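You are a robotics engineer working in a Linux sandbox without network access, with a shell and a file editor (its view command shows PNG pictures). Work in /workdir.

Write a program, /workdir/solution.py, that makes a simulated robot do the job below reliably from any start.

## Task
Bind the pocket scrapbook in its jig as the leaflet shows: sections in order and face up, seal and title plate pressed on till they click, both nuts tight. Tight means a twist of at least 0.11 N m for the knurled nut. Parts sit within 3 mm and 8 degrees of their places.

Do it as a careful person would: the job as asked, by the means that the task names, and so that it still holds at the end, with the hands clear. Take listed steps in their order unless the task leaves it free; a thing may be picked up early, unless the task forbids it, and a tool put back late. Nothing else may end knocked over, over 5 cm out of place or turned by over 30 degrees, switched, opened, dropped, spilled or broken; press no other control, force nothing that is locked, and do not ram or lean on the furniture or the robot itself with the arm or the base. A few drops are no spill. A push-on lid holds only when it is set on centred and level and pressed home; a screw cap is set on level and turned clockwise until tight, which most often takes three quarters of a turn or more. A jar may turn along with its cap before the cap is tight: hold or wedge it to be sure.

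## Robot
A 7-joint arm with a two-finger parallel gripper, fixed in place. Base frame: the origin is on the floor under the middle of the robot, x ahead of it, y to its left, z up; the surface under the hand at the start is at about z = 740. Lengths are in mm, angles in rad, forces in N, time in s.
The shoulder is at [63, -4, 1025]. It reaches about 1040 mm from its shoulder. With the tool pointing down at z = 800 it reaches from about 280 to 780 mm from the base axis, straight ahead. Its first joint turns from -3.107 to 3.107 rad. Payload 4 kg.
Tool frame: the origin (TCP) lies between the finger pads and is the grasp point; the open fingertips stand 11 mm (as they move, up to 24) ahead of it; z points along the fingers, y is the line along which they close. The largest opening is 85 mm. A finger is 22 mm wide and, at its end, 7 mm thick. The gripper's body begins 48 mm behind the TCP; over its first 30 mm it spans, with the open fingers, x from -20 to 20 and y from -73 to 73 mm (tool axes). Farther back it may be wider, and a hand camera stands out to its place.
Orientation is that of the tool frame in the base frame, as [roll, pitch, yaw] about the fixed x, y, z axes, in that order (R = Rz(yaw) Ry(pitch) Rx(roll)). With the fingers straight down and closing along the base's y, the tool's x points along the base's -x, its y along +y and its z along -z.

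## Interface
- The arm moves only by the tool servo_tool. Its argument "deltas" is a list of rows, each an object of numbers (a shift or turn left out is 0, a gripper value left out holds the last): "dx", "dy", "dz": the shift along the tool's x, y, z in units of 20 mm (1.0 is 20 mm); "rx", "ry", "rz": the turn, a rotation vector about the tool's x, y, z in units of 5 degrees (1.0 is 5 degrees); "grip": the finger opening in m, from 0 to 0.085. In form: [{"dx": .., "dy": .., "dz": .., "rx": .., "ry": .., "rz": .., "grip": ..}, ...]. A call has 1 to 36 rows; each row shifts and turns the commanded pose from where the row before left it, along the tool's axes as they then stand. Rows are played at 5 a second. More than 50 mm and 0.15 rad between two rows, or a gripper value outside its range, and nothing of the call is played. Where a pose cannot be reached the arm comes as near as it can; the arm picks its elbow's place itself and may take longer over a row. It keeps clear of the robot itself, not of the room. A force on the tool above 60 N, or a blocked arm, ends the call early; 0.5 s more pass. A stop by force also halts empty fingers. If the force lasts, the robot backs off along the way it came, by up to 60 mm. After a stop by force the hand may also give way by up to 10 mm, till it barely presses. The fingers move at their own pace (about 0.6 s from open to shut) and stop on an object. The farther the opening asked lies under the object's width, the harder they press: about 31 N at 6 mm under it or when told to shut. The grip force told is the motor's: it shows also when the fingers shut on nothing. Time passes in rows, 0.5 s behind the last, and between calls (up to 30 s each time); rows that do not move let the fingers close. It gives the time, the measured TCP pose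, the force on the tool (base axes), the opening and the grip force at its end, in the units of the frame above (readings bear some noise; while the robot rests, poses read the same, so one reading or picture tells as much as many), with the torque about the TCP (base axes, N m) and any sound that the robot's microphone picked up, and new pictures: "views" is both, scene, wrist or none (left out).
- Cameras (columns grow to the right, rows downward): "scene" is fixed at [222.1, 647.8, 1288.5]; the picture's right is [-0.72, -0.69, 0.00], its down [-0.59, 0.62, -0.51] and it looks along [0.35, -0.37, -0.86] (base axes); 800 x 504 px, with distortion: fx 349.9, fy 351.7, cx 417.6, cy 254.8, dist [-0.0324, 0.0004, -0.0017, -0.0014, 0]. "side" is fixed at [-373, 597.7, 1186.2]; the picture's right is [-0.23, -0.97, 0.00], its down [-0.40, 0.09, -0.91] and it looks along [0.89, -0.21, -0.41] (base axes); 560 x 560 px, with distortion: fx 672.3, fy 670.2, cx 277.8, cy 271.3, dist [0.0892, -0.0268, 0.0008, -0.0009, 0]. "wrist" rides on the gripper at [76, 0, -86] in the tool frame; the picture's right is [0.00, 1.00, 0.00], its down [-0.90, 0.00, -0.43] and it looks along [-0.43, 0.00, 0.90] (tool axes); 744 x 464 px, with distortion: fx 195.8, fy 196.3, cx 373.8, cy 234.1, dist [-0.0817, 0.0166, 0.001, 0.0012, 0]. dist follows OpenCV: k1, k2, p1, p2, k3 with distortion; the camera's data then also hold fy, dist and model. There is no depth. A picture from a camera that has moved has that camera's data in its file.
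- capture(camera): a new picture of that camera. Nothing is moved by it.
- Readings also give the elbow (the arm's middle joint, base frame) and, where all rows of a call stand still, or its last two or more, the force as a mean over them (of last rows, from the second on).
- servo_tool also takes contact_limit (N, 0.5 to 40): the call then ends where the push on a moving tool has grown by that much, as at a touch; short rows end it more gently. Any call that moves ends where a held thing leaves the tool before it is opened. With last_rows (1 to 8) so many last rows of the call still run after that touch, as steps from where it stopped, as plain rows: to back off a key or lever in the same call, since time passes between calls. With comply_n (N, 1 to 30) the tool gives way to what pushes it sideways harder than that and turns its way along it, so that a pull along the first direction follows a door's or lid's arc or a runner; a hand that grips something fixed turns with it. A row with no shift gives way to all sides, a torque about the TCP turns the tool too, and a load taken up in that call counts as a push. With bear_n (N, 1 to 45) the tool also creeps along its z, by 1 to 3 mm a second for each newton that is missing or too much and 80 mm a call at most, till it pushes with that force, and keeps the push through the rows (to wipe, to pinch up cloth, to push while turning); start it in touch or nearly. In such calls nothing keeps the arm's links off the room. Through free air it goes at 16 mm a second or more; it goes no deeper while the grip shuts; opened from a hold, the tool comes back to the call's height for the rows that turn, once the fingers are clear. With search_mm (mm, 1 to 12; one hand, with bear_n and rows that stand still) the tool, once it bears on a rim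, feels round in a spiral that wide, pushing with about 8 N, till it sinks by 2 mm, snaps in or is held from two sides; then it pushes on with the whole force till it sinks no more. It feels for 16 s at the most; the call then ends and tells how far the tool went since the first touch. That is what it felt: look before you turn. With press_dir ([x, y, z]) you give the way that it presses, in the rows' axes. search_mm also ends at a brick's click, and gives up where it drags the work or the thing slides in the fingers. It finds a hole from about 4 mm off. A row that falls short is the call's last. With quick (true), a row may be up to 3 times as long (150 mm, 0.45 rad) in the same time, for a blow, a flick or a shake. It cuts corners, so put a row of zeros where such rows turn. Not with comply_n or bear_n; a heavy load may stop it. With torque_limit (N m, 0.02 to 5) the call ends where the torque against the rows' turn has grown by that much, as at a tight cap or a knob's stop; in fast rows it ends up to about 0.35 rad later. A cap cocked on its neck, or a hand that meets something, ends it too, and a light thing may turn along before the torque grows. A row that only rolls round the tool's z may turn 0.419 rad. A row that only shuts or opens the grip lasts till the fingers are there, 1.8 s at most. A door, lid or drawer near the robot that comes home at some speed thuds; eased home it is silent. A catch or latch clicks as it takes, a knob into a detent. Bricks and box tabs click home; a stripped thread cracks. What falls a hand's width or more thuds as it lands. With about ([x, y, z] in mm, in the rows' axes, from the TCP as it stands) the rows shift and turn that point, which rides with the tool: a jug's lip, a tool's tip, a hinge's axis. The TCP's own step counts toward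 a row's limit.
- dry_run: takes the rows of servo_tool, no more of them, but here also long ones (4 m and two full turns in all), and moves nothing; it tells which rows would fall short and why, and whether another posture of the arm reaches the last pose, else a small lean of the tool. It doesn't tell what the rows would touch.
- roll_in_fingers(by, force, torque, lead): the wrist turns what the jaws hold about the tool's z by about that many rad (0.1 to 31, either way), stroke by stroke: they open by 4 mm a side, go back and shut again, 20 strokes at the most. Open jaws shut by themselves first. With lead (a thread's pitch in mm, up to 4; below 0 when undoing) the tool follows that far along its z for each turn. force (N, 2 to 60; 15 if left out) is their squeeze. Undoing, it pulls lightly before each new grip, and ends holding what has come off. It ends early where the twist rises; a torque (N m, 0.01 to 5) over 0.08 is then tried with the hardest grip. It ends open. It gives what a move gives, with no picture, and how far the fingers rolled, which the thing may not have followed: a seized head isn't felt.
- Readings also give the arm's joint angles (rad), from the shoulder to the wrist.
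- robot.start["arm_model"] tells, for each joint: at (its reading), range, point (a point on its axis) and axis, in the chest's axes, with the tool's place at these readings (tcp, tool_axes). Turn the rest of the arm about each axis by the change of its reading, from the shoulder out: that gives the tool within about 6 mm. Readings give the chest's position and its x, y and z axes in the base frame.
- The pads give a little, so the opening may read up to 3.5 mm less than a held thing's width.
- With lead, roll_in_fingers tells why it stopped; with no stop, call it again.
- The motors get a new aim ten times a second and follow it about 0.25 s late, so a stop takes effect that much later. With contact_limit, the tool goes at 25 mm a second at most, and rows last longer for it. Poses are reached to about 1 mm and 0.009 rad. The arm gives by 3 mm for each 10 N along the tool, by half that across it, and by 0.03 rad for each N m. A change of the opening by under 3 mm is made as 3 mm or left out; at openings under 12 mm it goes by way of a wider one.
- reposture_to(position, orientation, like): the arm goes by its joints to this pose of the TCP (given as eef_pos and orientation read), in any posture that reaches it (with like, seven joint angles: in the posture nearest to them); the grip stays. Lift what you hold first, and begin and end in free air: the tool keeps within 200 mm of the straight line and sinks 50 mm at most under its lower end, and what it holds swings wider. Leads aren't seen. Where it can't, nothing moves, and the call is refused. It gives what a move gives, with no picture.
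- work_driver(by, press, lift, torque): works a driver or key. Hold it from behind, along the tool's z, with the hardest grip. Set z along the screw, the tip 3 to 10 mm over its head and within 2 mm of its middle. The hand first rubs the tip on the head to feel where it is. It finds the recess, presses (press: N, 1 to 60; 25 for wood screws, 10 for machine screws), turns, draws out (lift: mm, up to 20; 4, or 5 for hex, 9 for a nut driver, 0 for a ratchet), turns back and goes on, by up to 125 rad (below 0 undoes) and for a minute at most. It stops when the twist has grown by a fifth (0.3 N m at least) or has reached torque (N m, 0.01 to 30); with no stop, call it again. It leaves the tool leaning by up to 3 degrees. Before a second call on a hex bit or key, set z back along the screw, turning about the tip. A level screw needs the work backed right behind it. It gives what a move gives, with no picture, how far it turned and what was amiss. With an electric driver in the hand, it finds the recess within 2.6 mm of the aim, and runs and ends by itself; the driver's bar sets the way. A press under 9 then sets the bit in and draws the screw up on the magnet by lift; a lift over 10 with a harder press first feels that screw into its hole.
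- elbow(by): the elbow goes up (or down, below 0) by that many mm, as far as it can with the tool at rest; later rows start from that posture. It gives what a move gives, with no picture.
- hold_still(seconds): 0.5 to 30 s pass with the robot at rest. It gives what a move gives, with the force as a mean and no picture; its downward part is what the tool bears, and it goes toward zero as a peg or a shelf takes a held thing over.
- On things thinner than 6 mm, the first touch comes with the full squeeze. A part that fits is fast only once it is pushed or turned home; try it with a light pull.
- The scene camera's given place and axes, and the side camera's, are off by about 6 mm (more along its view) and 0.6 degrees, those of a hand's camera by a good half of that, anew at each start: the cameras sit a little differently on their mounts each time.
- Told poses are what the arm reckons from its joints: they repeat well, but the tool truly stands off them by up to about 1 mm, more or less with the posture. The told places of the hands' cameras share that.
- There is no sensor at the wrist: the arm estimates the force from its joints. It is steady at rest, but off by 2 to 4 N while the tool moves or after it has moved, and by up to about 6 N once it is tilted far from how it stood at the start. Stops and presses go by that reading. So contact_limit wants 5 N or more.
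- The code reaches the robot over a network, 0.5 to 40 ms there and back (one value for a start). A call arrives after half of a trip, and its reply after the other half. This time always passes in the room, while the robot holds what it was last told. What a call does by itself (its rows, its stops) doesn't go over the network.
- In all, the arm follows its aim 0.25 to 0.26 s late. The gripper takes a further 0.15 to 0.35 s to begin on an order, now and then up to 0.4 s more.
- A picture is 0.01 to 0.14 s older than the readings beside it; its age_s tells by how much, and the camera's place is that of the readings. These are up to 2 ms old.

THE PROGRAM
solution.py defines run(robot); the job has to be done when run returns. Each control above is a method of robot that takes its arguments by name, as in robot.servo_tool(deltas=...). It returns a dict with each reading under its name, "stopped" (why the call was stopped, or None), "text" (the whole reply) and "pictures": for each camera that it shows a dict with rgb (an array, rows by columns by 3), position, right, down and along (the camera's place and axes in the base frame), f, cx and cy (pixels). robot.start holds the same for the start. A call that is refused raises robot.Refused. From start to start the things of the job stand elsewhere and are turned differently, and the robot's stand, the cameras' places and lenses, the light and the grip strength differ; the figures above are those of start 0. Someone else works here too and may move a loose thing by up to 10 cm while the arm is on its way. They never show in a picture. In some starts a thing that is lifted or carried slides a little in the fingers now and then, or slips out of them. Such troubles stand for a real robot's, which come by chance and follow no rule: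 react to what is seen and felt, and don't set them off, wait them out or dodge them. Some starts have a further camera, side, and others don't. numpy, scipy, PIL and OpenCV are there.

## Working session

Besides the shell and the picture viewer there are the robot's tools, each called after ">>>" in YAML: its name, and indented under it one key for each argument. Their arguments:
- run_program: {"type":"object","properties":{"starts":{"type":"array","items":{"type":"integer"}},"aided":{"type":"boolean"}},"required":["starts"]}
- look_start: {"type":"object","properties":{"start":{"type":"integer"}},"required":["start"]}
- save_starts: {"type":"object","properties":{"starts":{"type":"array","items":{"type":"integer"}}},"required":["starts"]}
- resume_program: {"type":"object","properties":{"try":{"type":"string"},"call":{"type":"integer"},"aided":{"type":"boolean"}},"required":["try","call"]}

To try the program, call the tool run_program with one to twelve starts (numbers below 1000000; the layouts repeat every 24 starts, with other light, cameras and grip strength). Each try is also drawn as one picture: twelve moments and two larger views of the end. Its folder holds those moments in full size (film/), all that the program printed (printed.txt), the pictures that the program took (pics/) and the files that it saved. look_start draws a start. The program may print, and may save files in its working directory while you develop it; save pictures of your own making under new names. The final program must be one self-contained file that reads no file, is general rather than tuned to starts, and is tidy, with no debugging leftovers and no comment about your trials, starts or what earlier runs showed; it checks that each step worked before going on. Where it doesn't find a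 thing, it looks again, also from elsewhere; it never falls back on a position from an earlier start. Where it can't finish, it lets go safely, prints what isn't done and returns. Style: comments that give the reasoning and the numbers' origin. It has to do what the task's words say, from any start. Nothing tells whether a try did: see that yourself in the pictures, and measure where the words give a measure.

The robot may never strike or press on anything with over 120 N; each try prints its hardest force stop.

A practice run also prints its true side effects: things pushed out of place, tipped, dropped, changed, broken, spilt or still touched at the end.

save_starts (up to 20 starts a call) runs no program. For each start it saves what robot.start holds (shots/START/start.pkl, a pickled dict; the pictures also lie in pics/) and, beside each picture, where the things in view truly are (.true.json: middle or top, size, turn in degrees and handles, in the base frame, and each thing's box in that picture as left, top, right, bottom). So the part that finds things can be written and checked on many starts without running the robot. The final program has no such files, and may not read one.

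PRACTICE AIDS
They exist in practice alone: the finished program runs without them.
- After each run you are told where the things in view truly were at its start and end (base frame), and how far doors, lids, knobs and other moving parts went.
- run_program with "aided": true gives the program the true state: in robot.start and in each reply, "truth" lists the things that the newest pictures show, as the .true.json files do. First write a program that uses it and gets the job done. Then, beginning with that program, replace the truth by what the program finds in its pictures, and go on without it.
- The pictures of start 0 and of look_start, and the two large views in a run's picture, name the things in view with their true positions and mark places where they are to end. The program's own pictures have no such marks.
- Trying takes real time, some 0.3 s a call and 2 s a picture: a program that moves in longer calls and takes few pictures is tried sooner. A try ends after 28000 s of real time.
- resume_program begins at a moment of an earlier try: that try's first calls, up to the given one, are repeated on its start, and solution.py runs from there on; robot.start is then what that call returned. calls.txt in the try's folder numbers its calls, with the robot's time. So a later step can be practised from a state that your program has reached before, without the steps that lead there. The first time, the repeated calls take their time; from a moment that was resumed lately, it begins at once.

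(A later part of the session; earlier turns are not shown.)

```bash
cd /workdir && cat src/00_head.py src/10_camera.py src/15_search.py src/20_arm.py
```

```text
"""Binds the pocket scrapbook."""
import contextlib
import copy
import functools
import itertools
import math
import re

import cv2
import numpy as np
from scipy.optimize import linear_sum_assignment, linprog
from scipy.spatial.transform import Rotation


# ---------------------------------------------------------------- geometry

UP = np.array([0.0, 0.0, 1.0])


def heading(angle):
    """Level unit vector at this angle from the base's x."""
    return np.array([math.cos(angle), math.sin(angle), 0.0])


def bearing(vector):
    return math.atan2(vector[1], vector[0])


def wrap(angle):
    return (angle + math.pi) % (2 * math.pi) - math.pi


def turn(rotation_vector):
    return cv2.Rodrigues(np.asarray(rotation_vector, float))[0]


def turn_vector(matrix):
    return Rotation.from_matrix(matrix).as_rotvec()


def unit(vectors):
    return vectors / (np.linalg.norm(vectors, axis=-1, keepdims=True) + 1e-12)


def at_height(point, z):
    return np.array([point[0], point[1], z], float)


def level_gap(a, b):
    return math.hypot(a[0] - b[0], a[1] - b[1])


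def ramp(value, bad, good):
    return float(np.clip((value - bad) / (good - bad), 0, 1))


class Pose:
    """A frame: origin p (mm) and axes R (columns). pose(points) gives its points in the parent frame."""

    def __init__(self, p, R=np.eye(3)):
        self.p, self.R = np.array(p, float), np.array(R, float)

    @staticmethod
    def level(p, yaw):
        return Pose(p, turn(UP * yaw))

    def __call__(self, points):
        return np.asarray(points, float) @ self.R.T + self.p

    def __matmul__(self, other):
        return Pose(self(other.p), self.R @ other.R)

    def local(self, points):
        return (np.asarray(points, float) - self.p) @ self.R

    def inverse(self):
        return Pose(-self.p @ self.R, self.R.T)

    def shifted(self, by):
        return Pose(self.p + by, self.R)

    def at_height(self, z):
        return Pose(at_height(self.p, z), self.R)

    def along_sight(self, eye, z):
        """Slid along the line from eye to height z: one picture tells a direction much better than a distance."""
        return self.shifted((self.p - eye) * (z - self.p[2]) / (self.p[2] - eye[2]))

    def nudged(self, six):
        """Shifted by six[:3] and turned about its own origin by six[3:], both in the parent's axes."""
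        return Pose(self.p + six[:3], turn(six[3:]) @ self.R)

    def spun(self, angle):
        return Pose(self.p, self.R @ turn(UP * angle))

    @property
    def yaw(self):
        return bearing(self.R[:, 0])

    @property
    def tilt(self):
        return math.acos(min(1.0, abs(self.R[2, 2])))


def swing(point, rotation_vector):
    """The motion that turns things about a point."""
    return Pose(point, turn(rotation_vector)) @ Pose(-point)


def alike(a, b, mm, rad):
    return np.linalg.norm(a.p - b.p) < mm and np.linalg.norm(turn_vector(a.R.T @ b.R)) < rad


# ---------------------------------------------------------------- pictures

def fingertip(opening):
    """How far the fingertips stand ahead of the TCP; felt by touching the table at these openings."""
    return float(np.interp(opening, [0, 16, 28, 40, 54, 66, 85], [24.0, 24.3, 23.9, 22.8, 20.6, 17.4, 11.0]))


def box_corners(xs, ys, zs):
    return np.stack(np.meshgrid(xs, ys, zs, indexing="ij"), -1).reshape(-1, 3).astype(float)


def box_height(pose, half, points):
    """The height of a box's top face, which lies at pose, over or under each point; 0 beside it."""
    heights = points[:, 2] - pose.local(points)[:, 2] / max(pose.R[2, 2], 0.1)
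    return heights * (np.abs(pose.local(np.c_[points[:, :2], heights])[:, :2]) < half).all(1)


def hand_hulls(opening):
    """Convex pieces that cover the gripper, in the tool frame: body, then pad, back and links of each finger."""
    tip, half = fingertip(opening), opening / 2
    hulls = [np.vstack([box_corners((-16, 16), (-35, 35), (-49,)), box_corners((-38, 38), (-45, 45), (-75, -100))])]
    for side in (-1, 1):
        def span(x, inner, outer, *zs):
            return box_corners((-x, x), (side * inner, side * outer), zs)

        knuckle = span(14, half + 6, half + 16, tip - 38)
        hulls += [span(11, half, half + 7.5, tip, tip - 38), np.vstack([span(8, half + 6, half + 10, tip - 8), knuckle]),
                  np.vstack([knuckle, span(19, half + 5, half + 22, tip - 50), span(20, 8, 64 + half / 4, -62, -90)])]
    return hulls


class View:
    """One picture and its camera. mount is the found error of the hand camera's told pose, in its own axes."""

    def __init__(self, picture, mount=np.zeros(6), tool=None, opening=0.0):
        self.rgb = np.asarray(picture["rgb"], np.float32)
        u, _, vt = np.linalg.svd(np.array([picture["right"], picture["down"], picture["along"]], float).T)
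        self.told = Pose(picture["position"], u @ vt)
        self.focal = np.array([picture["f"], picture.get("fy", picture["f"])], float)
        self.middle = np.array([picture["cx"], picture["cy"]], float)
        self.dist = np.array(picture.get("dist", np.zeros(5)), float)
        self.tool, self.opening = tool, opening
        self.remount(mount)
        self.clear = np.ones(self.rgb.shape[:2], np.uint8)
        if tool is not None:
            for hull in hand_hulls(opening):
                self.blank(tool(hull))

    def remount(self, mount):
        self.camera = self.told @ Pose(mount[:3], turn(mount[3:]))

    def recoloured(self, rgb):
        other = copy.copy(self)
        other.rgb = np.asarray(rgb, np.float32)
        return other

    def through_lens(self, rays):
        """The pixels for these slopes (right, down) of the line of sight."""
        x, y = rays[..., 0], rays[..., 1]
        r2 = np.minimum(x * x + y * y, 9.0)  # the lens polynomial means nothing far outside the picture
        k1, k2, p1, p2, k3 = self.dist
        gain = 1 + r2 * (k1 + r2 * (k2 + r2 * k3))
        return self.middle + self.focal * np.stack([x * gain + 2 * p1 * x * y + p2 * (r2 + 2 * x * x),
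                                                    y * gain + p1 * (r2 + 2 * y * y) + 2 * p2 * x * y], -1)

    def project(self, points):
        local = self.camera.local(points)
        depth = local[..., 2:]
        return np.where(depth > 1.0, self.through_lens(local[..., :2] / np.maximum(depth, 1.0)), -1e4)

    def blank(self, hull, margin=2):
        """Leaves out the part of the picture that a convex body covers."""
        local = self.camera.local(hull)
        ring = cv2.convexHull((local[:, :2] / np.maximum(local[:, 2:], 8.0)).astype(np.float32))
        # Points between the corners follow the bend that the wide lens gives a straight edge.
        rays = ring + (np.roll(ring, -1, 0) - ring) * np.linspace(0, 1, 20)[:, None]
        outline = [self.through_lens(rays.reshape(-1, 2)).round().astype(np.int32)]
        cv2.fillPoly(self.clear, outline, 0)
        cv2.polylines(self.clear, outline, True, 0, 2 * margin)

    def sample(self, pixels):
        """Colours at these pixels, and whether each lies in the picture and clear of the hand."""
        grid = pixels.reshape(pixels.shape[0], -1, 2).astype(np.float32)
        colours = cv2.remap(self.rgb, grid, None, cv2.INTER_CUBIC, borderMode=cv2.BORDER_REPLICATE)
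        seen = cv2.remap(self.clear, grid, None, cv2.INTER_NEAREST) > 0
        return colours.reshape(pixels.shape[:-1] + (3,)), seen.reshape(pixels.shape[:-1])

    def colours(self, pose, outline):
        """The colours in sight along an outline, lifted off zero so that ratios hold in deep shade."""
        colours, seen = self.sample(self.project(pose(outline.points.reshape(-1, 3))))
        return np.maximum(colours[seen], 0) + 8 if seen.any() else np.ones((1, 3))

    def plan(self, pose, half, step):
        """The picture redrawn on a plane: rows run along the pose's y, columns along its x."""
        xs, ys = (np.arange(-round(h / step), round(h / step) + 1) * step for h in half)
        points = pose(np.stack(np.broadcast_arrays(xs[None, :], ys[:, None], 0.0), -1))
        return self.sample(self.project(points)) + (points,)


# ---------------------------------------------------------------- fitting outlines to pictures

SAMPLES = 6  # per piece of an outline; their mean profile evens out grain and printed patterns


class Outline:
    """Short pieces of a thing's edges in its own frame.

    points, out (away from the thing) and along are pieces x SAMPLES x 3. sign is +1 where the outside is the
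    brighter side, -1 where it is the darker, 0 where that isn't known.
    """

    def __init__(self, points, out, along, sign=0, weight=1.0):
        self.points = np.asarray(points, float)
        self.out, self.along = (np.broadcast_to(v, self.points.shape) for v in (out, along))
        self.sign, self.weight = (np.broadcast_to(v, len(self.points)).astype(float) for v in (sign, weight))

    def __add__(self, other):
        return Outline(*(np.concatenate([getattr(self, name), getattr(other, name)])
                         for name in ("points", "out", "along", "sign", "weight")))

    def only(self, keep):
        return Outline(self.points[keep], self.out[keep], self.along[keep], self.sign[keep], self.weight[keep])

    def moved(self, by, trust=1.0):
        return Outline(self.points + by, self.out, self.along, self.sign, self.weight * trust)

    def facing(self, eye):
        """Tangent of the angle under which the wall below each piece is seen; below 0 the wall is hidden."""
        sight = eye - self.points.mean(1)
        return (sight * self.out.mean(1)).sum(1) / np.maximum(sight[:, 2], 1.0)

    def upper_rim(self, eye):
        """A wall in view adds its foot as a second edge close by, so its rim is trusted less."""
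        return Outline(self.points, self.out, self.along, self.sign,
                       self.weight * np.where(self.facing(eye) > 0.03, 0.3, 1.0))

    def silhouette(self, eye, height):
        """The outer edge of a body of one colour: the foot of walls in view, the rim of the others."""
        drop = np.where(self.facing(eye) > 0, height, 0.0)[:, None, None] * UP
        return Outline(self.points - drop, self.out, self.along, self.sign, self.weight)


def joined(outlines):
    first, *others = outlines
    return sum(others, first)


def spread(pieces):
    return ((np.arange(pieces * SAMPLES) + 0.5) / (pieces * SAMPLES)).reshape(pieces, SAMPLES, 1)


def line(start, end, out, piece=10.0, **kind):
    start, end = np.asarray(start, float), np.asarray(end, float)
    pieces = max(1, round(np.linalg.norm(end - start) / piece))
    return Outline(start + spread(pieces) * (end - start), out, unit(end - start), **kind)


def polygon(corners, z=0.0, trim=1.5, piece=10.0, **kind):
    """Sides of a polygon, each cut short by trim at its corners, which blur rounds off."""
    corners = np.array([at_height(c, z) for c in corners])
    following = np.roll(corners, -1, 0)
    sense = np.sign(np.cross(corners, following)[:, 2].sum())
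    return joined(line(a + unit(b - a) * trim, b - unit(b - a) * trim, sense * np.cross(unit(b - a), UP), piece, **kind)
                  for a, b in zip(corners, following))


def rectangle(half, **kind):
    x, y = half
    return polygon([(x, -y), (x, y), (-x, y), (-x, -y)], **kind)


def circle(centre, radius, pieces=8, **kind):
    angles = spread(pieces)[..., 0] * 2 * math.pi
    out = np.stack([np.cos(angles), np.sin(angles), 0 * angles], -1)
    return Outline(np.asarray(centre, float) + radius * out, out, np.cross(UP, out), **kind)


def rod(eye, foot, low, high, radius, **kind):
    """The two silhouette lines of an upright rod."""
    foot = np.asarray(foot, float)
    sight = at_height(eye - foot, 0.0)
    side = unit(np.cross(UP, sight))
    left, right = (line(foot + s * radius * side + low * UP, foot + s * radius * side + high * UP, s * side, **kind)
                   for s in (-1, 1))
    return left + right


class Edges:
    """Where a picture shows the pieces of an outline, looked for within reach pixels of a supposed pose."""

    def __init__(self, view, outline, pose, reach):
        world = pose(outline.points)
        pixels = view.project(world)
        along = unit(view.project(world + 0.5 * outline.along @ pose.R.T) - pixels)
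        normal = along[..., ::-1] * [1, -1]
        outward = view.project(world + 0.5 * outline.out @ pose.R.T) - pixels
        normal = normal * np.where((normal * outward).sum(-1, keepdims=True) < 0, -1, 1)
        steps = np.arange(-reach - 1.0, reach + 1.01, 0.25)
        colours, seen = view.sample(pixels[:, :, None] + normal[:, :, None] * steps[:, None])
        profile = colours.mean(1)
        # The step over 1.5 pixels, relative to the brightness there, so that shade and full light count alike.
        step = (profile[:, 6:] - profile[:, :-6]) / (profile.mean((1, 2)) + 40)[:, None, None]
        strength = np.sqrt((step ** 2).mean(-1))
        strength[step.mean(-1) * outline.sign[:, None] < 0] = 0
        offsets, inner = steps[4:-4], strength[:, 1:-1]
        peak = (inner >= strength[:, :-2]) & (inner > strength[:, 2:])
        best = (peak * inner * np.exp(-(offsets / reach) ** 2)).argmax(1)
        rows = np.arange(len(best))
        before, top, after = (strength[rows, best + k] for k in range(3))
        offset = offsets[best] + 0.125 * (before - after) / np.minimum(before - 2 * top + after, -1e-6)
        visible = seen[:, :, len(steps) // 2 - 4:len(steps) // 2 + 5].all((1, 2)) & seen[rows, :, best + 4].all(1)
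        found = visible & peak[rows, best] & (top > 0.025)
        self.view, self.outline, self.found, self.visible = view, outline, found, visible
        self.points, self.normal = outline.points[found], normal[found]
        self.target = (pixels * normal).sum(-1).mean(1)[found] + offset[found]
        self.weight = (outline.weight * np.minimum(top / 0.12, 1.0))[found]

    def errors(self, pose):
        return (self.view.project(pose(self.points)) * self.normal).sum(-1).mean(1) - self.target


EDGE_NOISE = 0.35  # pixels; the scatter of a piece about a good fit


class Fit:
    """The pose of a thing from its outline in one or more views.

    shape(eye) gives the outline as seen from eye (in the thing's frame). The guess holds the result with the
    spreads in sigma (mm, rad; its own axes). Where mount is given, the hand camera's mount is refined too.
    support is the share of the pieces in sight that lie on an edge; shown is the share in sight.
    """

    def __init__(self, views, shape, guess, sigma, reaches=(5, 3, 2, 1.5), mount=None):
        sigma = np.array(sigma if mount is None else (*sigma, *MOUNT_SIGMA), float)
        state = np.zeros(6) if mount is None else np.r_[np.zeros(6), mount]

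        def pose_at(values):
            if mount is not None:
                for view in views:
                    view.remount(values[6:])
            return guess @ Pose(values[:3], turn(values[3:6]))

        def errors_at(values):
            pose = pose_at(values)
            return np.concatenate([e.errors(pose) for e in edges])

        probe = np.tile([1e-2] * 3 + [1e-4] * 3, len(state) // 6)
        for reach in reaches:
            pose = pose_at(state)
            edges = [Edges(view, shape(pose.local(view.camera.p)), pose, reach) for view in views]
            weight = np.concatenate([e.weight for e in edges])
            errors = errors_at(state)
            slopes = np.stack([errors_at(state + d) - errors for d in np.diag(probe)], 1) / probe
            change = np.zeros(len(state))
            for width in np.geomspace(reach, max(reach / 4, 0.5), 6):  # stray edges lose their say step by step
                trust = weight / (1 + ((errors + slopes @ change) / width) ** 2) ** 2 / EDGE_NOISE ** 2
                normal = slopes.T @ (slopes * trust[:, None]) + np.diag(sigma ** -2)
                change = -np.linalg.solve(normal, slopes.T @ (trust * errors) + state / sigma ** 2)
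            state = state + change
        self.pose, self.mount, self.edges = pose_at(state), state[6:], edges
        in_sight = sum((e.outline.weight * e.visible).sum() for e in edges)
        self.support = (weight * np.exp(-(errors_at(state) / 0.9) ** 2)).sum() / max(in_sight, 1e-6)
        self.shown = in_sight / sum(e.outline.weight.sum() for e in edges)


# The hand camera is told to be off by about 3.5 mm (more along its view) and 0.35 degrees.
MOUNT_SIGMA = (5.0, 5.0, 10.0, 0.01, 0.01, 0.01)


# ---------------------------------------------------------------- searching pictures

class Plan:
    """A picture redrawn from above on a level plane, to be searched for outlines."""

    def __init__(self, view, centre, half, step):
        self.view, self.step = view, step
        self.rgb, self.seen, self.points = view.plan(Pose(centre), (half, half), step)
        # Very flat lines of sight smear the picture beyond use.
        sight = view.camera.p - self.points
        self.seen &= sight[..., 2] > 0.42 * np.linalg.norm(sight, axis=-1)
        smooth = cv2.GaussianBlur(self.rgb, (0, 0), 0.7)
        level = smooth.mean(-1, keepdims=True) + 40
        gx, gy = (cv2.Sobel(smooth, cv2.CV_32F, dx, 1 - dx) / 8 / level for dx in (1, 0))
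        self.steepness = np.sqrt((gx * gx + gy * gy).mean(-1))
        # An edge's direction as a doubled angle is the same for either sense of the step, and sums to
        # nothing over a pattern. Its length nears 1 for a clear edge, however strong.
        scale = self.seen / (self.steepness ** 2 + 0.025 ** 2)
        self.field = [cv2.GaussianBlur((part.mean(-1) * scale).astype(np.float32), (0, 0), 0.6)
                      for part in (gx * gx - gy * gy, 2 * gx * gy)]

    def scores(self, outline, yaw):
        """For each place, the mean agreement of the edges there with the outline at this yaw (1 at best)."""
        R = turn(UP * yaw)
        points = outline.points.reshape(-1, 3) @ R.T
        angle = np.arctan2(*(outline.out.reshape(-1, 3) @ R.T)[:, 1::-1].T)
        weight = np.repeat(outline.weight, SAMPLES) / outline.weight.sum() / SAMPLES
        cells = np.round(points[:, 1::-1] / self.step).astype(int)
        half = np.abs(cells).max(0)
        total = 0
        for part, wave in zip(self.field, (np.cos, np.sin)):
            kernel = np.zeros(2 * half + 1, np.float32)
            np.add.at(kernel, tuple((cells + half).T), weight * wave(2 * angle))
            total = total + cv2.filter2D(part, -1, kernel, borderType=cv2.BORDER_CONSTANT)
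        return total

    def score(self, outline, pose):
        return self.scores(outline, pose.yaw).flat[np.linalg.norm(self.points - pose.p, axis=-1).argmin()]

    def matches(self, outline, yaws, least, apart, most=12):
        """The best places and yaws for a flat outline, at least apart mm from each other."""
        best, which = np.full(self.seen.shape, -1.0, np.float32), np.zeros(self.seen.shape)
        for yaw in yaws:
            scores = self.scores(outline, yaw)
            which[scores > best] = yaw
            best = np.maximum(best, scores)
        found = []
        while len(found) < most and best.max() > least:
            cell = np.unravel_index(best.argmax(), best.shape)
            found.append(Pose.level(self.points[cell], which[cell]))
            cv2.circle(best, (int(cell[1]), int(cell[0])), round(apart / self.step), -1.0, -1)
        return found


def half_turn(step_degrees):
    return np.radians(np.arange(0, 180, step_degrees))


# ---------------------------------------------------------------- the arm

ROW_MM, ROW_RAD = 20.0, math.radians(5)  # servo_tool's units
MOST_ROWS = 36
SHOULDER = np.array([60.0, 0.0, 1025.0])
WRIST_TO_TCP = 309.5  # from the arm's model, as is the 735 mm of upper arm and forearm together
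CAMERA_ON_HAND = np.array([76.0, 0.0, -86.0])
REACH = 720.0  # shoulder to wrist, with the elbow still a little bent
MOST_WRIST_ROLL = math.radians(150)  # the last joint ends at 175 degrees
TOUCH = 6.0  # N; the force reading errs by up to 4 N while the arm moves
HELD_BACK = 2.5  # mm; a free arm ends within half of this of its aim


class Setback(Exception):
    """A step went wrong in a way that another try may mend."""


class Missing(Setback):
    """A part is nowhere to be seen."""


def downward(angle):
    """Tool axes with the fingers straight down and the camera's side (tool x) at this angle."""
    return np.c_[heading(angle), np.cross(-UP, heading(angle)), -UP]


def stance(pose):
    """A tool pose's roll against the direction away from the shoulder, and its lean in its own axes."""
    axis = np.cross(-UP, pose.R[:, 2])
    lean = unit(axis) * math.atan2(np.linalg.norm(axis), -pose.R[2, 2])
    upright = turn(-lean) @ pose.R
    return wrap(bearing(upright[:, 0]) - bearing(pose.p - SHOULDER)), lean @ upright


def in_reach(tool):
    wrist = tool((0, 0, -WRIST_TO_TCP))
    return (np.linalg.norm(wrist - SHOULDER) <= REACH and level_gap(wrist, SHOULDER) > 230
            and abs(stance(tool)[0]) < MOST_WRIST_ROLL - 0.3 * tool.tilt)


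def drawn_in(tool):
    """The same pose, shifted level toward the shoulder as far as it takes to reach it."""
    wrist = tool((0, 0, -WRIST_TO_TCP)) - SHOULDER
    excess = math.hypot(*wrist[:2]) - math.sqrt((REACH + 5) ** 2 - wrist[2] ** 2)
    return tool.shifted(-max(excess, 0.0) * unit(at_height(wrist, 0)))


def between(a, b, step):
    """Poses along the straight line from a to b. The hand rolls the way round that the last joint allows."""
    (roll_a, lean_a), (roll_b, lean_b) = stance(a), stance(b)
    first = roll_a + bearing(a.p - SHOULDER)
    roll = roll_b - roll_a + wrap(bearing(b.p - SHOULDER) - bearing(a.p - SHOULDER))
    swing = abs(roll) + np.linalg.norm(lean_b - lean_a)
    count = max(1, math.ceil(max(np.linalg.norm(b.p - a.p) / step, swing / 0.13)))  # a row turns 0.15 rad at most
    return [Pose(a.p + s * (b.p - a.p), downward(first + s * roll) @ turn(lean_a + s * (lean_b - lean_a)))
            for s in np.arange(1, count + 1) / count]


class Arm:
    """The controls in terms of poses. aim is the commanded pose, from which the next rows count."""

    def __init__(self, robot):
        self.robot = robot
        self.mount = np.zeros(6)
        self.clicked = False
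        self.read(robot.start)
        self.aim = self.pose

    def read(self, reply):
        self.reply = reply
        self.pose = Pose(reply["eef_pos"], Rotation.from_euler("xyz", reply["orientation"]).as_matrix())
        self.opening, self.stopped = reply["opening"], reply.get("stopped") or ""
        self.strained = "out of reach" in reply.get("text", "")
        sounds = "".join(line for line in reply.get("text", "").splitlines() if line.startswith("heard"))
        self.clicked |= "snap" in sounds or "click" in sounds

    def rows(self, poses):
        rows = []
        for before, after in zip([self.aim] + poses, poses):
            step = np.r_[before.local(after.p) / ROW_MM, turn_vector(before.R.T @ after.R) / ROW_RAD]
            rows.append(dict(zip(("dx", "dy", "dz", "rx", "ry", "rz"), map(float, step))))
        return rows

    def play(self, poses, grip=None, **options):
        """Runs one row a pose. True if it ended at a touch that it was told to feel for."""
        far = not options and max(np.linalg.norm(pose.p - self.aim.p) for pose in poses) > 60
        count = 6 if far and max(pose.tilt for pose in poses) > 0.15 else MOST_ROWS
        for first in range(0, len(poses), count):
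            if far:
                self.raise_elbow()
            part = poses[first:first + count]
            rows = self.rows(part)
            if grip is not None:
                rows[0]["grip"] = float(np.clip(grip, 0, 85)) / 1000
            self.read(self.robot.servo_tool(deltas=rows, **options))
            self.aim = self.commanded([self.aim] + part, options)
            if self.stopped and options and "left the tool" not in self.stopped:
                return True
            if self.stopped or (self.strained and not alike(self.pose, part[-1], 5, 0.05)):
                raise Setback(self.stopped or "the arm can't get there")
        return False

    def swivel(self):
        """The angle by which the elbow stands aside from its highest place."""
        axis = unit(self.pose((0, 0, -WRIST_TO_TCP)) - SHOULDER)
        aside, elbow = unit(np.cross(UP, axis)), self.reply["elbow"] - SHOULDER
        return math.atan2(elbow @ aside, elbow @ np.cross(axis, aside))

    def raise_elbow(self):
        """The elbow drifts aside when the hand leans at long reach, and then the wrist's joints run out."""
        for _ in range(4):
            if abs(self.swivel()) > 0.35:  # what MOST_WRIST_ROLL leaves to spare
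                self.read(self.robot.elbow(by=100))

    def straighten(self):
        """Goes into the plain posture, high over the table with the elbow up and the wrist unrolled."""
        away = bearing(self.pose.p - SHOULDER)
        place = SHOULDER + min(level_gap(self.pose.p, SHOULDER), 500) * heading(away) - 40 * UP
        with contextlib.suppress(self.robot.Refused):
            self.read(self.robot.reposture_to(position=place.tolist(), orientation=[math.pi, 0.0, away],
                                              like=[away, 0.3, 0.0, 1.5, 0.0, 1.3, 0.0]))
            self.aim = self.pose

    def commanded(self, poses, options):
        """Where the robot counts on from after a call along these poses."""
        if "row's line" in self.stopped:
            path = [pose for a, b in zip(poses, poses[1:]) for pose in between(a, b, 0.2)]
            return min(path, key=lambda pose: np.linalg.norm(pose.p - self.pose.p))
        last, gap = poses[-1], np.linalg.norm(poses[-1].p - self.pose.p)
        if "contact_limit" in options and gap > HELD_BACK and not (self.stopped or self.strained):
            return last
        if self.stopped or "bear_n" in options or gap > 5:
            return self.pose
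        # The readings scatter about the commanded pose; leaning toward them keeps small errors from adding up.
        return last.nudged(0.4 * np.r_[self.pose.p - last.p, turn_vector(self.pose.R @ last.R.T)])

    def move(self, *goals, step=35.0, **options):
        """Goes through the goals, step mm a row, and rests for a row so that a picture shows the last pose."""
        poses = [self.aim]
        for goal in goals:
            poses += map(drawn_in, between(poses[-1], goal, step))
        return self.play(poses[1:] + poses[-1:], **options)

    def feel(self, goal, step=3.0):
        """Goes slowly up or down to the goal; True if something was met. In the last 5 mm that only holds it back."""
        return self.move(goal, step=step, contact_limit=TOUCH) or abs(self.pose.p[2] - goal.p[2]) > HELD_BACK

    def rise(self, by, step=20.0):
        self.move(self.aim.shifted(by * UP), step=step)

    def settle(self, goal, within=0.4):
        """The joints stick and come to rest up to 1 mm off, elsewhere after each new approach of 3 mm or more."""
        for _ in range(6):
            self.move(goal.shifted(3 * UP), goal)
            twist = abs(turn_vector(self.pose.R @ goal.R.T)[2])
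            if level_gap(self.pose.p, goal.p) + 20 * twist < within:
                break

    def grip(self, opening):
        self.play([self.aim], grip=opening)

    def bear(self, force, **options):
        self.play([self.aim] * 4, bear_n=force, **options)

    def wipe(self, way, force):
        """Slides the fingertips this way over what they touch, pressing down on it."""
        self.play(between(self.aim, self.aim.shifted(way), 4.0), bear_n=force, press_dir=list(-self.aim.R[2]))

    def roll(self, **options):
        self.read(self.robot.roll_in_fingers(**options))
        self.aim = self.pose

    def look(self):
        picture = self.robot.capture(camera="wrist")["pictures"]["wrist"]
        return View(picture, self.mount, self.pose, self.opening)
```

```bash
cd /workdir && cat src/30_parts.py src/40_book.py
```

```text
# ---------------------------------------------------------------- the parts
# Sizes are measured on the kit. Each part's frame lies in the middle of its top face: x runs across the book,
# away from the spine, and y along the spine, toward the book's head.

TABLE, RACK_FLOOR, TRAY, RAILS, JIG_TOP = 740.0, 743.0, 746.0, 751.0, 758.0
POSTS = np.array([(-19.0, 35.0, 0.0), (-19.0, -35.0, 0.0)])
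POST_HEIGHT = 63.0  # over the back cover's underside; the last 4 mm are a cone
BRACKET_HEIGHT = 4.8

JIG_PLATE = rectangle((50, 75), z=-0.8, piece=15)  # its rounded edge shows a little under the top
BRACKET = ((28.6, 54.7), (14.7, 54.7), (14.7, 62.7), (36.6, 62.7), (36.6, 36.7), (28.6, 36.7))
JIG_BRACKETS = joined(polygon([(sx * x, sy * y) for x, y in BRACKET], z=BRACKET_HEIGHT, sign=1)
                      for sx in (-1, 1) for sy in (-1, 1))

# Spreads for a fit (x, y, z in mm; roll, pitch, yaw in rad).
LYING = (4, 4, 4, 0.03, 0.03, 0.1)  # from one picture, which tells little of a tilt
ASKEW = (4, 4, 8, 0.12, 0.12, 0.1)
FLAT = (2, 2, 0.3, 0.002, 0.002, 0.1)  # on a surface of known height
JUST_GRIPPED = (1, 1, 0.5, 0.015, 0.015, 0.03)
UNMOVED = (0.4, 0.4, 0.3, 0.003, 0.003, 0.005)
SWINGS = (-0.14, -0.07, 0.07, 0.14)  # rad; each step moves a board's end by what a nearby search takes in
NEARBY = (3, 2, 1.5)  # pixels; a search so short doesn't stray onto the edges of things beneath


def jig_shape(eye):
    return JIG_BRACKETS.silhouette(eye, BRACKET_HEIGHT) + JIG_PLATE.upper_rim(eye)


def posts_shape(eye, low, high):
    return joined(rod(eye, post, low, high, 2.4, piece=5) for post in POSTS)


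def holes(x):
    return joined(circle((x, y, 0), 2.9, 4, weight=1.5) for y in POSTS[:, 1])


def either_way(*values):
    return (0, *(sign * value for value in values for sign in (1, -1)))


def best(fits):
    return max(fits, key=lambda fit: fit.quality)


def hole_contrast(view, pose, x, y):
    """A hole's colour against the face round it, as a logarithm."""
    hole, face = (view.colours(pose, circle((x, y, 0), radius, 2)) for radius in (1.0, 5.3))
    return np.log(hole.mean(0) / np.median(face, 0))


class Part:
    """A kind of loose part: how it is seen and how it is held."""

    name = ""
    half, thick = (0.0, 0.0), 0.0
    place = (0.0, 0.0)  # in the book's frame
    flat = None  # its outline from above
    step = 1.3  # mm a pixel when a picture is searched for it; about what the hand camera gives from 250 mm
    yaws = half_turn(3)  # 1.5 degrees off moves a board's corner by one such pixel
    flips = (0.0,)  # turns that the flat outline doesn't tell apart but the full shape does
    twins = (0.0,)  # turns that no picture tells apart
    spins = (0.0,)  # turns that make no difference to the part at all
    least = 0.5  # the quality from which a fit is believed
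    upset = ()  # what it looks like when it has fallen the wrong way up
    tipping_rolls = (0.2, 0.4, 0.6, 0.9)  # rad; a fit finds its way from half the step between them
    rests = ((RAILS, 2.0), (RACK_FLOOR, 1.5), (TABLE, 2.0))  # usual heights, and from how near each is taken as true
    sides = (math.pi / 2, -math.pi / 2)  # where the hand camera may point, in the part's frame
    grip_at = (0.0, 0.0)
    width = 0.0  # between the jaws
    slack = 7.0  # between each open jaw and the part
    tips = -4.5  # the fingertips' height over the part's underside, where there is room for that
    stands = 0.0  # what stands up from its top face
    shifts = (0.0,)  # of the grip along the jaws
    rolls = (0.0,)  # degrees by which the jaws may stand askew to the part's sides
    most_level_roll = 4.0  # for a part that lies level; one finger then stands 4 mm lower on a board than the other
    most_pitch, most_roll = 6.0, 2.0  # degrees that the hand may lean when it sets the part in the book
    most_shift = 12.0  # the gripper's links are 40 mm wide, and have to go between the posts

    @property
    def small(self):
        """One picture tells neither the distance nor the tilt of a small part."""
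        return max(self.half) < 20

    def shape(self, eye):
        return self.flat.upper_rim(eye)

    def shapes(self):
        return [self.shape]

    def tint(self, view):
        return view

    def likeness(self, view, pose):
        """From 0 to 1: whether the colours at this pose are the part's. Edges alone fit many things."""
        return 1.0

    def fit(self, views, guess, sigma, reaches=(5, 3, 2, 1.5)):
        tinted = [self.tint(view) for view in views]
        fit = max((Fit(tinted, shape, guess, sigma, reaches) for shape in self.shapes()), key=lambda fit: fit.support)
        outlined = fit.support * min(1.0, fit.shown / 0.8)
        fit.quality = outlined * max(self.likeness(view, fit.pose) for view in views)
        fit.edges_alone = outlined - 0.2
        return fit

    def match(self, views, guess):
        return best(self.fit(views, guess.spun(flip), FLAT if self.small else LYING) for flip in self.flips)

    def hinged(self, pose):
        """Poses that keep one edge where pose has it, and swing the opposite one up or down."""
        for axis, angles in ((0, self.tipping_rolls), (1, (0.15, 0.3, 0.45))):
            for way, angle in itertools.product((-1, 1), either_way(*angles)[1:]):
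                edge = way * self.half[axis] * heading(axis * math.pi / 2)
                yield pose @ swing(edge, angle * heading((1 - axis) * math.pi / 2))

    def aslant(self, views, pose):
        """The best fit of a part that leans on something, from a level pose that has caught some of its edges."""
        return best(self.fit(views, guess.spun(flip), ASKEW) for guess in self.hinged(pose) for flip in self.flips)

    def distinct(self, fits, eye):
        """The best fit in each direction from the eye, best first."""
        kept = []
        for fit in sorted(fits, key=lambda fit: -fit.quality):
            if all(level_gap(fit.pose.along_sight(eye, k.pose.p[2]).p, k.pose.p) > min(self.half) for k in kept):
                kept.append(fit)
        return kept

    def sightings(self, view, centre, half, rests, known, fallen):
        """Fits of this part in a square of the picture. rests are heights it may lie on, known are earlier poses."""
        fits = [self.fit([view], pose, FLAT if self.small else LYING) for pose in known]
        for fit in fits:  # glare or shade may hide the colours by which it was known before
            fit.quality = max(fit.quality, fit.edges_alone)
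        for rest in rests:
            plan = Plan(self.tint(view), at_height(centre, rest + self.thick), half, self.step)
            guesses = plan.matches(self.flat, self.yaws, 0.3, min(self.half))
            fits += [self.match([view], guess) for guess in guesses]
        if fallen and not self.small:
            doubtful = [fit for fit in self.distinct(fits, view.camera.p) if fit.quality < 0.75]
            nearest = sorted(doubtful, key=lambda fit: level_gap(fit.pose.p, centre) / 300 - fit.quality)
            fits += [self.aslant([view], fit.pose) for fit in nearest[:4]]
        return [fit for fit in fits if fit.quality > self.least + 0.25 * fit.pose.tilt]  # a free tilt fits more things

    def nearest(self, pose, other):
        """Of the poses that look the same as pose, the one turned most like other."""
        return min((pose.spun(turned) for turned in self.twins), key=lambda p: abs(wrap(p.yaw - other.yaw)))

    def centred(self, view, pose):
        return pose

    def resting(self, pose):
        """The height of its top, if it lies about flat on one of its usual rests."""
        flat = pose.tilt < np.interp(sum(self.half), (40, 80), (0.1, 0.04))  # the smaller, the less sure its tilt
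        tops = [rest + self.thick for rest, within in self.rests if flat and abs(pose.p[2] - self.thick - rest) < within]
        return tops[0] if tops else None

    def locate(self, views, guess):
        """The full pose from two pictures, the first from about straight above."""
        tilts = [0.12 if reach > 20 else 0.03 for reach in self.half[::-1]]  # a short side shows no tilt
        sigma, eye = (4, 4, 4, *tilts, 0.1), views[0].camera.p
        if self.small:
            above = self.centred(views[0], self.fit(views[:1], guess, FLAT).pose)
            heights = np.arange(max(above.p[2] - 14, TABLE + self.thick), above.p[2] + 15)
            z = max(heights, key=lambda z: self.fit(views[1:], above.along_sight(eye, z), UNMOVED, (1.5,)).quality)
            fit = self.fit(views, above.along_sight(eye, z), sigma, (2, 1.5))
            z = self.resting(fit.pose) or max(fit.pose.p[2], TABLE + self.thick)
            fit.pose = Pose.level(above.along_sight(eye, z).p, fit.pose.yaw)
            return fit
        guesses = [guess.along_sight(eye, guess.p[2] + rise) for rise in (-3, 0, 3)]
        fit = best([self.fit(views, guess, sigma, (7, 5, 3, 2, 1.5))] + [self.fit(views, g, sigma, NEARBY) for g in guesses])
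        if fit.quality < 0.6:
            fit = best([fit, self.aslant(views, guess)])
        if self.resting(fit.pose):
            flat = fit.pose.along_sight(eye, self.resting(fit.pose))
            fit = self.fit(views, Pose.level(flat.p, flat.yaw), FLAT, NEARBY)
        return fit

    def firmest(self, views, pose, shifts, sigma):
        return max((self.fit(views, pose @ shift, sigma, NEARBY) for shift in shifts), key=lambda fit: fit.support)

    def slips(self, side, pads):
        """How it may move in jaws that hold it at pads: down, along them, or round the line between them."""
        along, across = heading(side), heading(side + math.pi / 2)
        slips = [Pose(mm * UP) for mm in (0, -3, -6, 3)]
        if self.small:
            return slips
        return slips + [Pose(mm * along) for mm in (-8, -4, 4, 8)] + [swing(pads, a * across) for a in SWINGS]

    def in_jaws(self, view, pose, side, pads):
        """The fit of a part that was held at pose, but may have moved in the jaws."""
        along = np.abs(heading(side)[:2])
        sigma = (0.3, 0.3, 1.5, 0.005, 0.005, 0.02) if self.small else (*(1 + 2 * along), 1, *(0.05 - 0.035 * along), 0.03)
        return self.firmest([view], pose, self.slips(side, pads), sigma)

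    def on_book(self, views, seat):
        """The fit of a board at its seat or stuck above it; if it isn't there, that of the board beneath."""
        rises = (0, -self.thick, *range(4, round(JIG_TOP + POST_HEIGHT - seat.p[2]) + 6, 4))
        return self.firmest(views, seat, [Pose(rise * UP) for rise in rises], (1, 1, 1.5, 0.04, 0.06, 0.02))

    def corners(self):
        x, y = self.half
        return box_corners((-x, x), (-y, y), (0, -self.thick))

    def underside(self, inset=0.0):
        xs, ys = (np.linspace(inset - reach, reach - inset, math.ceil(reach / 2) + 1) for reach in self.half)
        return box_corners(xs, ys, (-self.thick,))


class Section(Part):
    half, thick, width = (27.0, 53.0), 4.4, 54.0
    flat = rectangle(half)
    flips = (0.0, math.pi)
    shifts = either_way(12, 24, 35, 45)
    rolls = either_way(2, 4, 8, 13, 19)

    def __init__(self, name):
        self.name = name

    def shape(self, eye):
        return self.flat.upper_rim(eye) + holes(POSTS[0, 0])

    def likeness(self, view, pose):
        """A busy print can pass for holes, so the margin between the holes must also be plain."""
        rgb, seen, _ = view.plan(pose @ Pose((POSTS[0, 0], 0, 0)), (5, 26), 1.0)
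        grey = np.log(np.maximum(rgb.mean(-1), 0) + 40)
        busy = np.abs(cv2.GaussianBlur(grey, (0, 0), 0.8) - cv2.GaussianBlur(grey, (0, 0), 3))
        pierced = max(np.abs(hole_contrast(view, pose, x, y)).max() for x, y, _ in POSTS)
        return ramp(busy[seen].mean() if seen.any() else 0.05, 0.2, 0.0) * ramp(pierced, -0.15, 0.25)


class FrontCover(Section):
    half, thick, width = (28.0, 54.0), 3.0, 56.0
    flat = rectangle(half)


class BackCover(Part):
    """It is taken by both posts: they stand clear of whatever the cover lies on or against."""

    name = "back cover"
    half, thick = (28.0, 54.0), 3.0
    paper = rectangle((24, 50), sign=-1)  # pale, inside a dark border
    border = rectangle((27.9, 53.8), sign=1, weight=0.5)
    flat = paper + border
    flips = (0.0, math.pi)
    sides = (0.0, math.pi)
    grip_at, width, slack, tips = (POSTS[0, 0], 0.0), 74.8, 5.1, 28.0
    stands = POST_HEIGHT - thick
    rolls = either_way(2)
    most_pitch = 30.0  # the posts keep the fingers well clear of the jig

    def board(self, eye):
        return self.paper + self.border.silhouette(eye, self.thick)

    def shape(self, eye):
        return self.board(eye) + posts_shape(eye, 2, 55)

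    def likeness(self, view, pose):
        border, paper = (view.colours(pose, rectangle(half)).mean(-1) for half in ((26, 52), (20, 46)))
        return ramp(np.percentile(border, 70) / np.median(paper), 0.8, 0.6)

    def slips(self, side, pads):
        """Either round post may also slide along its pad by itself."""
        return super().slips(side, pads) + [swing(post, angle * UP) for post in POSTS for angle in SWINGS]

    def match(self, views, guess):
        # A tilt swings the posts far out of place, so the board alone gives it first.
        guess = Fit(views, self.board, guess, ASKEW, (7, 5, 3, 2)).pose
        return best(self.fit(views, guess.spun(flip), LYING, (8, 5, 3, 2, 1.5)) for flip in self.flips)


class Strip(Part):
    name, place = "brass strip", (POSTS[0, 0], 0.0)
    half, thick, width, slack = (8.0, 51.0), 3.0, 16.0, 4.5
    rests = ((RAILS, 4.0), (RACK_FLOOR, 1.5), (TABLE, 2.0))  # its stand is as high as the rails
    flat = rectangle(half) + holes(0)
    twins = spins = (0.0, math.pi)
    tipping_rolls = ()
    shifts = either_way(12, 24, 40)
    rolls = either_way(4, 8, 12, 20, 30)
    most_level_roll, most_pitch, most_roll = 12.0, 10.0, 4.0  # it is narrow, so both fingers still reach it

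    def shape(self, eye):
        return rectangle(self.half).upper_rim(eye) + holes(0)

    def likeness(self, view, pose):
        face = view.colours(pose, rectangle((4, 27)))
        brassy = ramp(np.percentile(face[:, 2] / face[:, 0], 30), 1.2, 0.6)
        return brassy * ramp(max(hole_contrast(view, pose, 0, y).mean() for y in POSTS[:, 1]), 0.0, -0.5)


class Emblem(Part):
    """What is pressed into a frame on the front cover. The jaws close along the spine, clear of the posts."""

    step = 0.9
    rests = ((RAILS, 6.0), (RACK_FLOOR, 1.5), (TABLE, 2.0))  # their stands are as high as the rails
    sides = (0.0, math.pi)
    slack = 5.0
    tips = 0.5  # the fingers land on the frame, which stands 1.5 mm proud, when the emblem has just entered it
    most_pitch = 0.0


class Plate(Emblem):
    name, place = "title plate", (9.5, 24.0)
    half, thick, width = (15.0, 9.0), 5.0, 18.0
    label = rectangle((12.8, 6.9), sign=-1, piece=4, trim=1)
    flat = label
    yaws = half_turn(6)
    twins = (0.0, math.pi)

    def shape(self, eye):
        return self.label + rectangle(self.half, piece=5, weight=0.3).upper_rim(eye)

    def shapes(self):
        """In full glare the label and the rim burn out into one white patch."""
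        return [self.shape, lambda eye: rectangle(self.half, piece=4, trim=1, sign=-1)]

    def centred(self, view, pose):
        """Glare on the rim passes for an end of the label, so the ends of the lettering decide."""
        grey = np.log(np.maximum(view.plan(pose, (18, 5), 0.25)[0].mean(-1), 0) + 10)
        across, along = np.abs(np.arange(-5, 5.1, 0.25)), np.abs(np.arange(-13, 13.1, 0.25))
        ink = np.abs(grey[across > 3.7].mean(0) - grey[across <= 2].mean(0))
        scores = np.correlate(np.minimum(ink, np.median(ink[32:-32])), np.select([along > 11.1, along > 8], [-1.6, 1.0]))
        return pose @ Pose(((scores.argmax() - len(scores) // 2) * 0.25 - 0.3, 0, 0))  # it stands 0.3 mm to the right

    def likeness(self, view, pose):
        """A white label with dark lettering, in a brass rim that has much less blue in it."""
        paper, rim = (view.colours(pose, rectangle(half)) for half in ((11, 5), (14.2, 8.2)))
        lettering = view.colours(pose, line((-9, 0, 0), (9, 0, 0), UP, piece=4))
        whiter = np.median(paper[:, 2] / paper[:, 0]) - np.median(rim[:, 2] / rim[:, 0])
        burnt_out = ramp(np.percentile(rim[:, 1], 60), 220, 250)
        return max(ramp(whiter, 0.0, 0.1), burnt_out) * ramp(lettering.mean() / np.median(paper.mean(-1)), 1.05, 0.9)


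class Seal(Emblem):
    name, place = "seal", (9.5, -24.0)
    half, thick, width = (14.0, 14.0), 7.0, 28.0
    # The wax's radius every 10 degrees, with the bee upright. Its lobes tell how the seal is turned.
    radii = (13.4, 13.3, 13.1, 12.9, 12.8, 12.8, 12.8, 12.7, 12.6, 12.5, 12.5, 12.7, 13.0, 13.2, 13.1, 12.8, 12.3, 12.0,
             12.0, 12.7, 13.6, 13.6, 12.9, 12.7, 12.7, 12.8, 12.8, 12.9, 12.9, 12.8, 12.5, 12.2, 12.0, 12.2, 12.6, 13.0)
    # From afar, blur takes half a millimetre off it.
    wax = polygon([(r - 0.5) * heading(k * math.pi / 18) for k, r in enumerate(radii)], z=-1.5, trim=0, sign=1)
    flat = circle((0, 0, 0), 12.2)
    yaws = (0.0,)
    least = 0.42  # little else is so red

    def shape(self, eye):
        return self.wax.silhouette(eye, 1.0)

    def match(self, views, guess):
        return best(self.fit(views, guess.spun(angle), FLAT, NEARBY) for angle in 2 * half_turn(15))

    def nearest(self, pose, other):
        """From afar the lobes are too faint to correct the turn that was known."""
        return Pose(pose.p, other.R)

    def locate(self, views, guess):
        fit = super().locate(views, self.match(views[:1], guess).pose)
        fit.pose = self.nearest(fit.pose, guess)
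        return fit

    def close_up(self, view, guess):
        """Its pose from a picture that is taken 60 mm over it and shows the lobes, to about 2 degrees."""
        angles, reaches = 2 * half_turn(1), np.arange(9.5, 15, 0.05)
        ways, pose = np.array([heading(angle) for angle in angles]), guess
        for _ in range(4):
            colours = view.sample(view.project(pose(ways[:, None] * reaches[:, None] - 1.5 * UP)))[0] + 2
            share = np.clip(colours @ (0, 1.25, -0.25) / colours[..., 0], 0.35, 0.85)  # as in tint, for a brighter frame
            share = cv2.GaussianBlur(share, (0, 0), sigmaX=4, sigmaY=1)
            found = reaches[np.gradient(share, axis=1).argmax(1)]
            pose = pose @ Pose(2 * found @ ways / len(ways))
        lobes = np.interp(angles, angles[::5], self.radii - np.mean(self.radii), period=2 * math.pi)
        misfits = [np.minimum(np.abs(np.roll(lobes, k) + np.median(found) - found), 0.5).mean() for k in range(len(angles))]
        # A turn far from the guess has to fit clearly better.
        return pose.spun(angles[np.argmin(misfits + 0.03 * (np.abs(wrap(angles)) > 0.3))])

    def likeness(self, view, pose):
        red, green, _ = view.colours(pose, circle((0, 0, 0), 9, 4)).T
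        return ramp(np.percentile((red - green) / (red + 30), 20), 0.15, 0.35)

    def tint(self, view):
        """Red shows dark and all else pale. Brass in shade is nearly as red as the wax, but has less blue in it."""
        share = (view.rgb @ (0, 1.5, -0.5) + 2) / (view.rgb[..., 0] + 2)
        return view.recoloured(np.repeat(20 + 600 * np.clip(share[..., None] - 0.3, 0, 0.3), 3, -1))


class Nut(Part):
    name = "nut"
    half, thick, width = (8.0, 8.0), 10.5, 16.0
    bore = circle((0, 0, 0), 2.6, 4, sign=1, weight=1.5)
    flat = circle((0, 0, 0), 8) + bore
    step = 0.9
    yaws = (0.0,)
    sides = spins = np.radians(np.arange(0, 360, 15))
    tips = 1.5
    most_pitch = 0.0

    def shape(self, eye):
        return circle((0, 0, 0), 8, 10).upper_rim(eye) + self.bore

    def likeness(self, view, pose):
        """A smooth face round a dark bore, and another colour beyond it on most sides."""
        face, beyond = (np.log(view.colours(pose, circle((0, 0, 0), radius, 4))) for radius in (5.3, 10.5))
        rough = np.abs(face - (np.roll(face, 1, 0) + np.roll(face, -1, 0)) / 2).mean()  # a gleam changes smoothly
        apart = np.percentile(np.abs(beyond - np.median(face, 0)).max(-1), 30)
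        return ramp(hole_contrast(view, pose, 0, 0).mean(), -0.1, -0.4) * ramp(rough, 0.14, 0.07) * ramp(apart, 0, 0.15)


class TippedNut(Part):
    """A nut that has fallen on its side; x runs along its bore."""

    name = "tipped nut"
    half, thick, width = (5.25, 8.0), 15.4, 16.0
    flat = rectangle(half, piece=4, trim=1)
    step = 0.9
    yaws = half_turn(10)
    twins = spins = sides = (0.0, math.pi)
    tips = 2.0

    def shape(self, eye):
        middle, bore = -self.thick / 2 * UP, heading(0) * self.half[0]
        sight = unit((eye - middle) * (0, 1, 1))
        across = np.cross(heading(0), sight)
        outlines = [line(middle + 8 * out - 0.8 * bore, middle + 8 * out + 0.8 * bore, out, 4) for out in (across, -across)]
        for end in (bore, -bore):  # of the end that faces the eye, the lower half makes the outline
            rim = [middle + end + 8 * (math.cos(a) * across + math.sin(a) * sight * np.sign((end - eye) @ end))
                   for a in np.linspace(0.4, math.pi - 0.4, 4)]
            outlines += [line(a, b, unit(end)) for a, b in zip(rim, rim[1:])]
        return joined(outlines)

    def likeness(self, view, pose):
        """Brass has much less blue in it than the wood or the table round it."""
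        side, beyond = (view.colours(pose, rectangle(half, z=z, trim=0)) for half, z in (((3, 5), -2), ((11, 13), -8)))
        blue, round_about = np.percentile(side[:, 2] / side[:, 0], 40), np.percentile(beyond[:, 2] / beyond[:, 0], 25)
        return ramp(blue / round_about, 0.95, 0.7) * ramp(np.median(side[:, 1] / side[:, 0]), 0.4, 0.55)


BACK, STRIP, PLATE, SEAL, NUT, TIPPED_NUT = BackCover(), Strip(), Plate(), Seal(), Nut(), TippedNut()
NUT.upset = (TIPPED_NUT,)
# In the leaflet's order.
BOARDS = [Section(name + " section") for name in (
    "road map", "marbled", "ledger", "bus ticket", "postage", "music", "blue patterned", "moth", "dictionary",
    "shell")] + [FrontCover("front cover")]


# ---------------------------------------------------------------- the book in its jig

class Book:
    """pose is the middle of the back cover's underside; it has 0.6 mm of play in the jig."""

    def __init__(self, pose):
        self.pose = pose
        self.layers = []  # what lies on the posts, from the back cover up
        self.emblems = []
        self.nuts = []  # the posts that have one

    @property
    def top(self):
        return sum(part.thick for part in self.layers)

    def stand_at(self, pose):
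        self.pose = Pose.level(at_height(pose.p, JIG_TOP), pose.yaw)

    def seat(self, part):
        """Where the part goes next."""
        place = POSTS[len(self.nuts), :2] if part is NUT else part.place
        return self.pose @ Pose((*place, self.top + part.thick))

    def height_at(self, points, margin=0.0):
        """The top of the jig or the book, widened by margin, under each point; 0 beside them."""
        x, y, _ = np.moveaxis(self.pose.local(points), -1, 0)
        wide, long = np.abs(x) - margin, np.abs(y) - margin
        tops = [JIG_TOP * ((wide < 50) & (long < 75)),
                (JIG_TOP + BRACKET_HEIGHT) * ((wide < 37) & (long < 63) & (np.abs(y) + margin > 36))]
        if self.layers:
            boards = sum(part.thick for part in self.layers if part is not STRIP)
            tops.append((JIG_TOP + boards) * ((wide < 28) & (long < 54)))
            tops += [(JIG_TOP + boards + part.thick) * (np.abs(x - part.place[0]) < part.half[0] + margin)
                     * (np.abs(y - part.place[1]) < part.half[1] + margin)
                     for part in self.emblems + [STRIP] * (STRIP in self.layers)]
            tops += [(JIG_TOP + POST_HEIGHT) * (np.hypot(x - px, y - py) < margin + (8 if k < len(self.nuts) else 2.5))
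                     for k, (px, py, _) in enumerate(POSTS)]
        return np.max(tops, 0)

    def shape(self, eye):
        """The posts count most; what lies on them, and the jig, may be half a millimetre off."""
        jig = jig_shape(eye)
        if not self.layers:
            return jig
        middles = jig.points.mean(1)
        sight = (eye - middles) / (eye[2] - middles[:, 2:])
        passing = middles + sight * (np.linspace(6, max(self.top, 6), 8)[:, None, None] - middles[:, 2:])
        hidden = ((np.abs(passing[..., 0]) < 29) & (np.abs(passing[..., 1]) < 55)).any(0)
        outlines = [jig.only(~hidden).moved(0, 0.15), posts_shape(eye, self.top + 1, POST_HEIGHT - 5)]
        for layer in range(len(self.layers) - 1 - (self.layers[-1] is STRIP), len(self.layers)):
            part = self.layers[layer]
            origin = np.array([*part.place, sum(p.thick for p in self.layers[:layer + 1])])
            rim = part.board(eye - origin) if part is BACK else rectangle(part.half).upper_rim(eye - origin)
            outlines.append(rim.moved(origin, 0.4))
        return joined(outlines)

    def fit(self, views, guess):
        return Fit(views, self.shape, guess, (3, 3, 0.7, 0.001, 0.001, 0.05))

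    def bears_out(self, fit):
        """Whether a fit shows the book about where it was. Stray edges give a support of 0.35 at the most."""
        return fit.support > 0.5 and alike(fit.pose, self.pose, 3.5, 0.04)

    def search(self, views):
        """The best fit within 200 mm of where it stood."""
        outlines = [(JIG_PLATE + JIG_BRACKETS if self.top < 15 else JIG_PLATE, 1.0)]
        outlines += [(rectangle(BACK.half), self.top)] * bool(self.layers)
        guesses, yaws = [self.pose], self.pose.yaw + half_turn(3) - math.pi / 2
        for view, (outline, height) in itertools.product(views, outlines):
            plan = Plan(view, at_height(self.pose.p, JIG_TOP + height), 270, 1.3)
            guesses += [pose.at_height(JIG_TOP) for pose in plan.matches(outline, yaws, 0.2, 25, 4)]
        fits = [Fit(views, self.shape, guess, (5, 5, 0.7, 0.001, 0.001, 0.1), (8, 5, 3, 2, 1.5)) for guess in guesses]
        return max(fits, key=lambda fit: fit.support * min(fit.shown, 0.7))

    def on_posts(self, part, pose):
        """Whether the posts go through the holes of a board at this pose."""
        seat, own = self.seat(part), POSTS - (*part.place, 0)
        return all(level_gap(hole, post) < 3 for hole, post in zip(part.nearest(pose, seat)(own), seat(own)))

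    def explains(self, part, pose, eye):
        """Whether what looks like a loose part at this pose, seen from eye, is rather the jig or the book."""
        under = pose(part.underside())
        if (self.height_at(under, -4) - under[:, 2]).max() > 6:
            return True
        if pose.p[2] < min(self.height_at(pose.p, -3), JIG_TOP + self.top) - 2:
            return True
        top = JIG_TOP + self.top
        if part in (NUT, TIPPED_NUT):
            sight = [self.pose.local(pose.along_sight(eye, z).p) for z in np.linspace(top, JIG_TOP + POST_HEIGHT, 4)]
            return any(level_gap(point, post) < 9 for point in sight for post in POSTS)
        return part in BOARDS and level_gap(pose.along_sight(eye, top).p, self.pose.p) < 8 and pose.p[2] < top + 2.5
```

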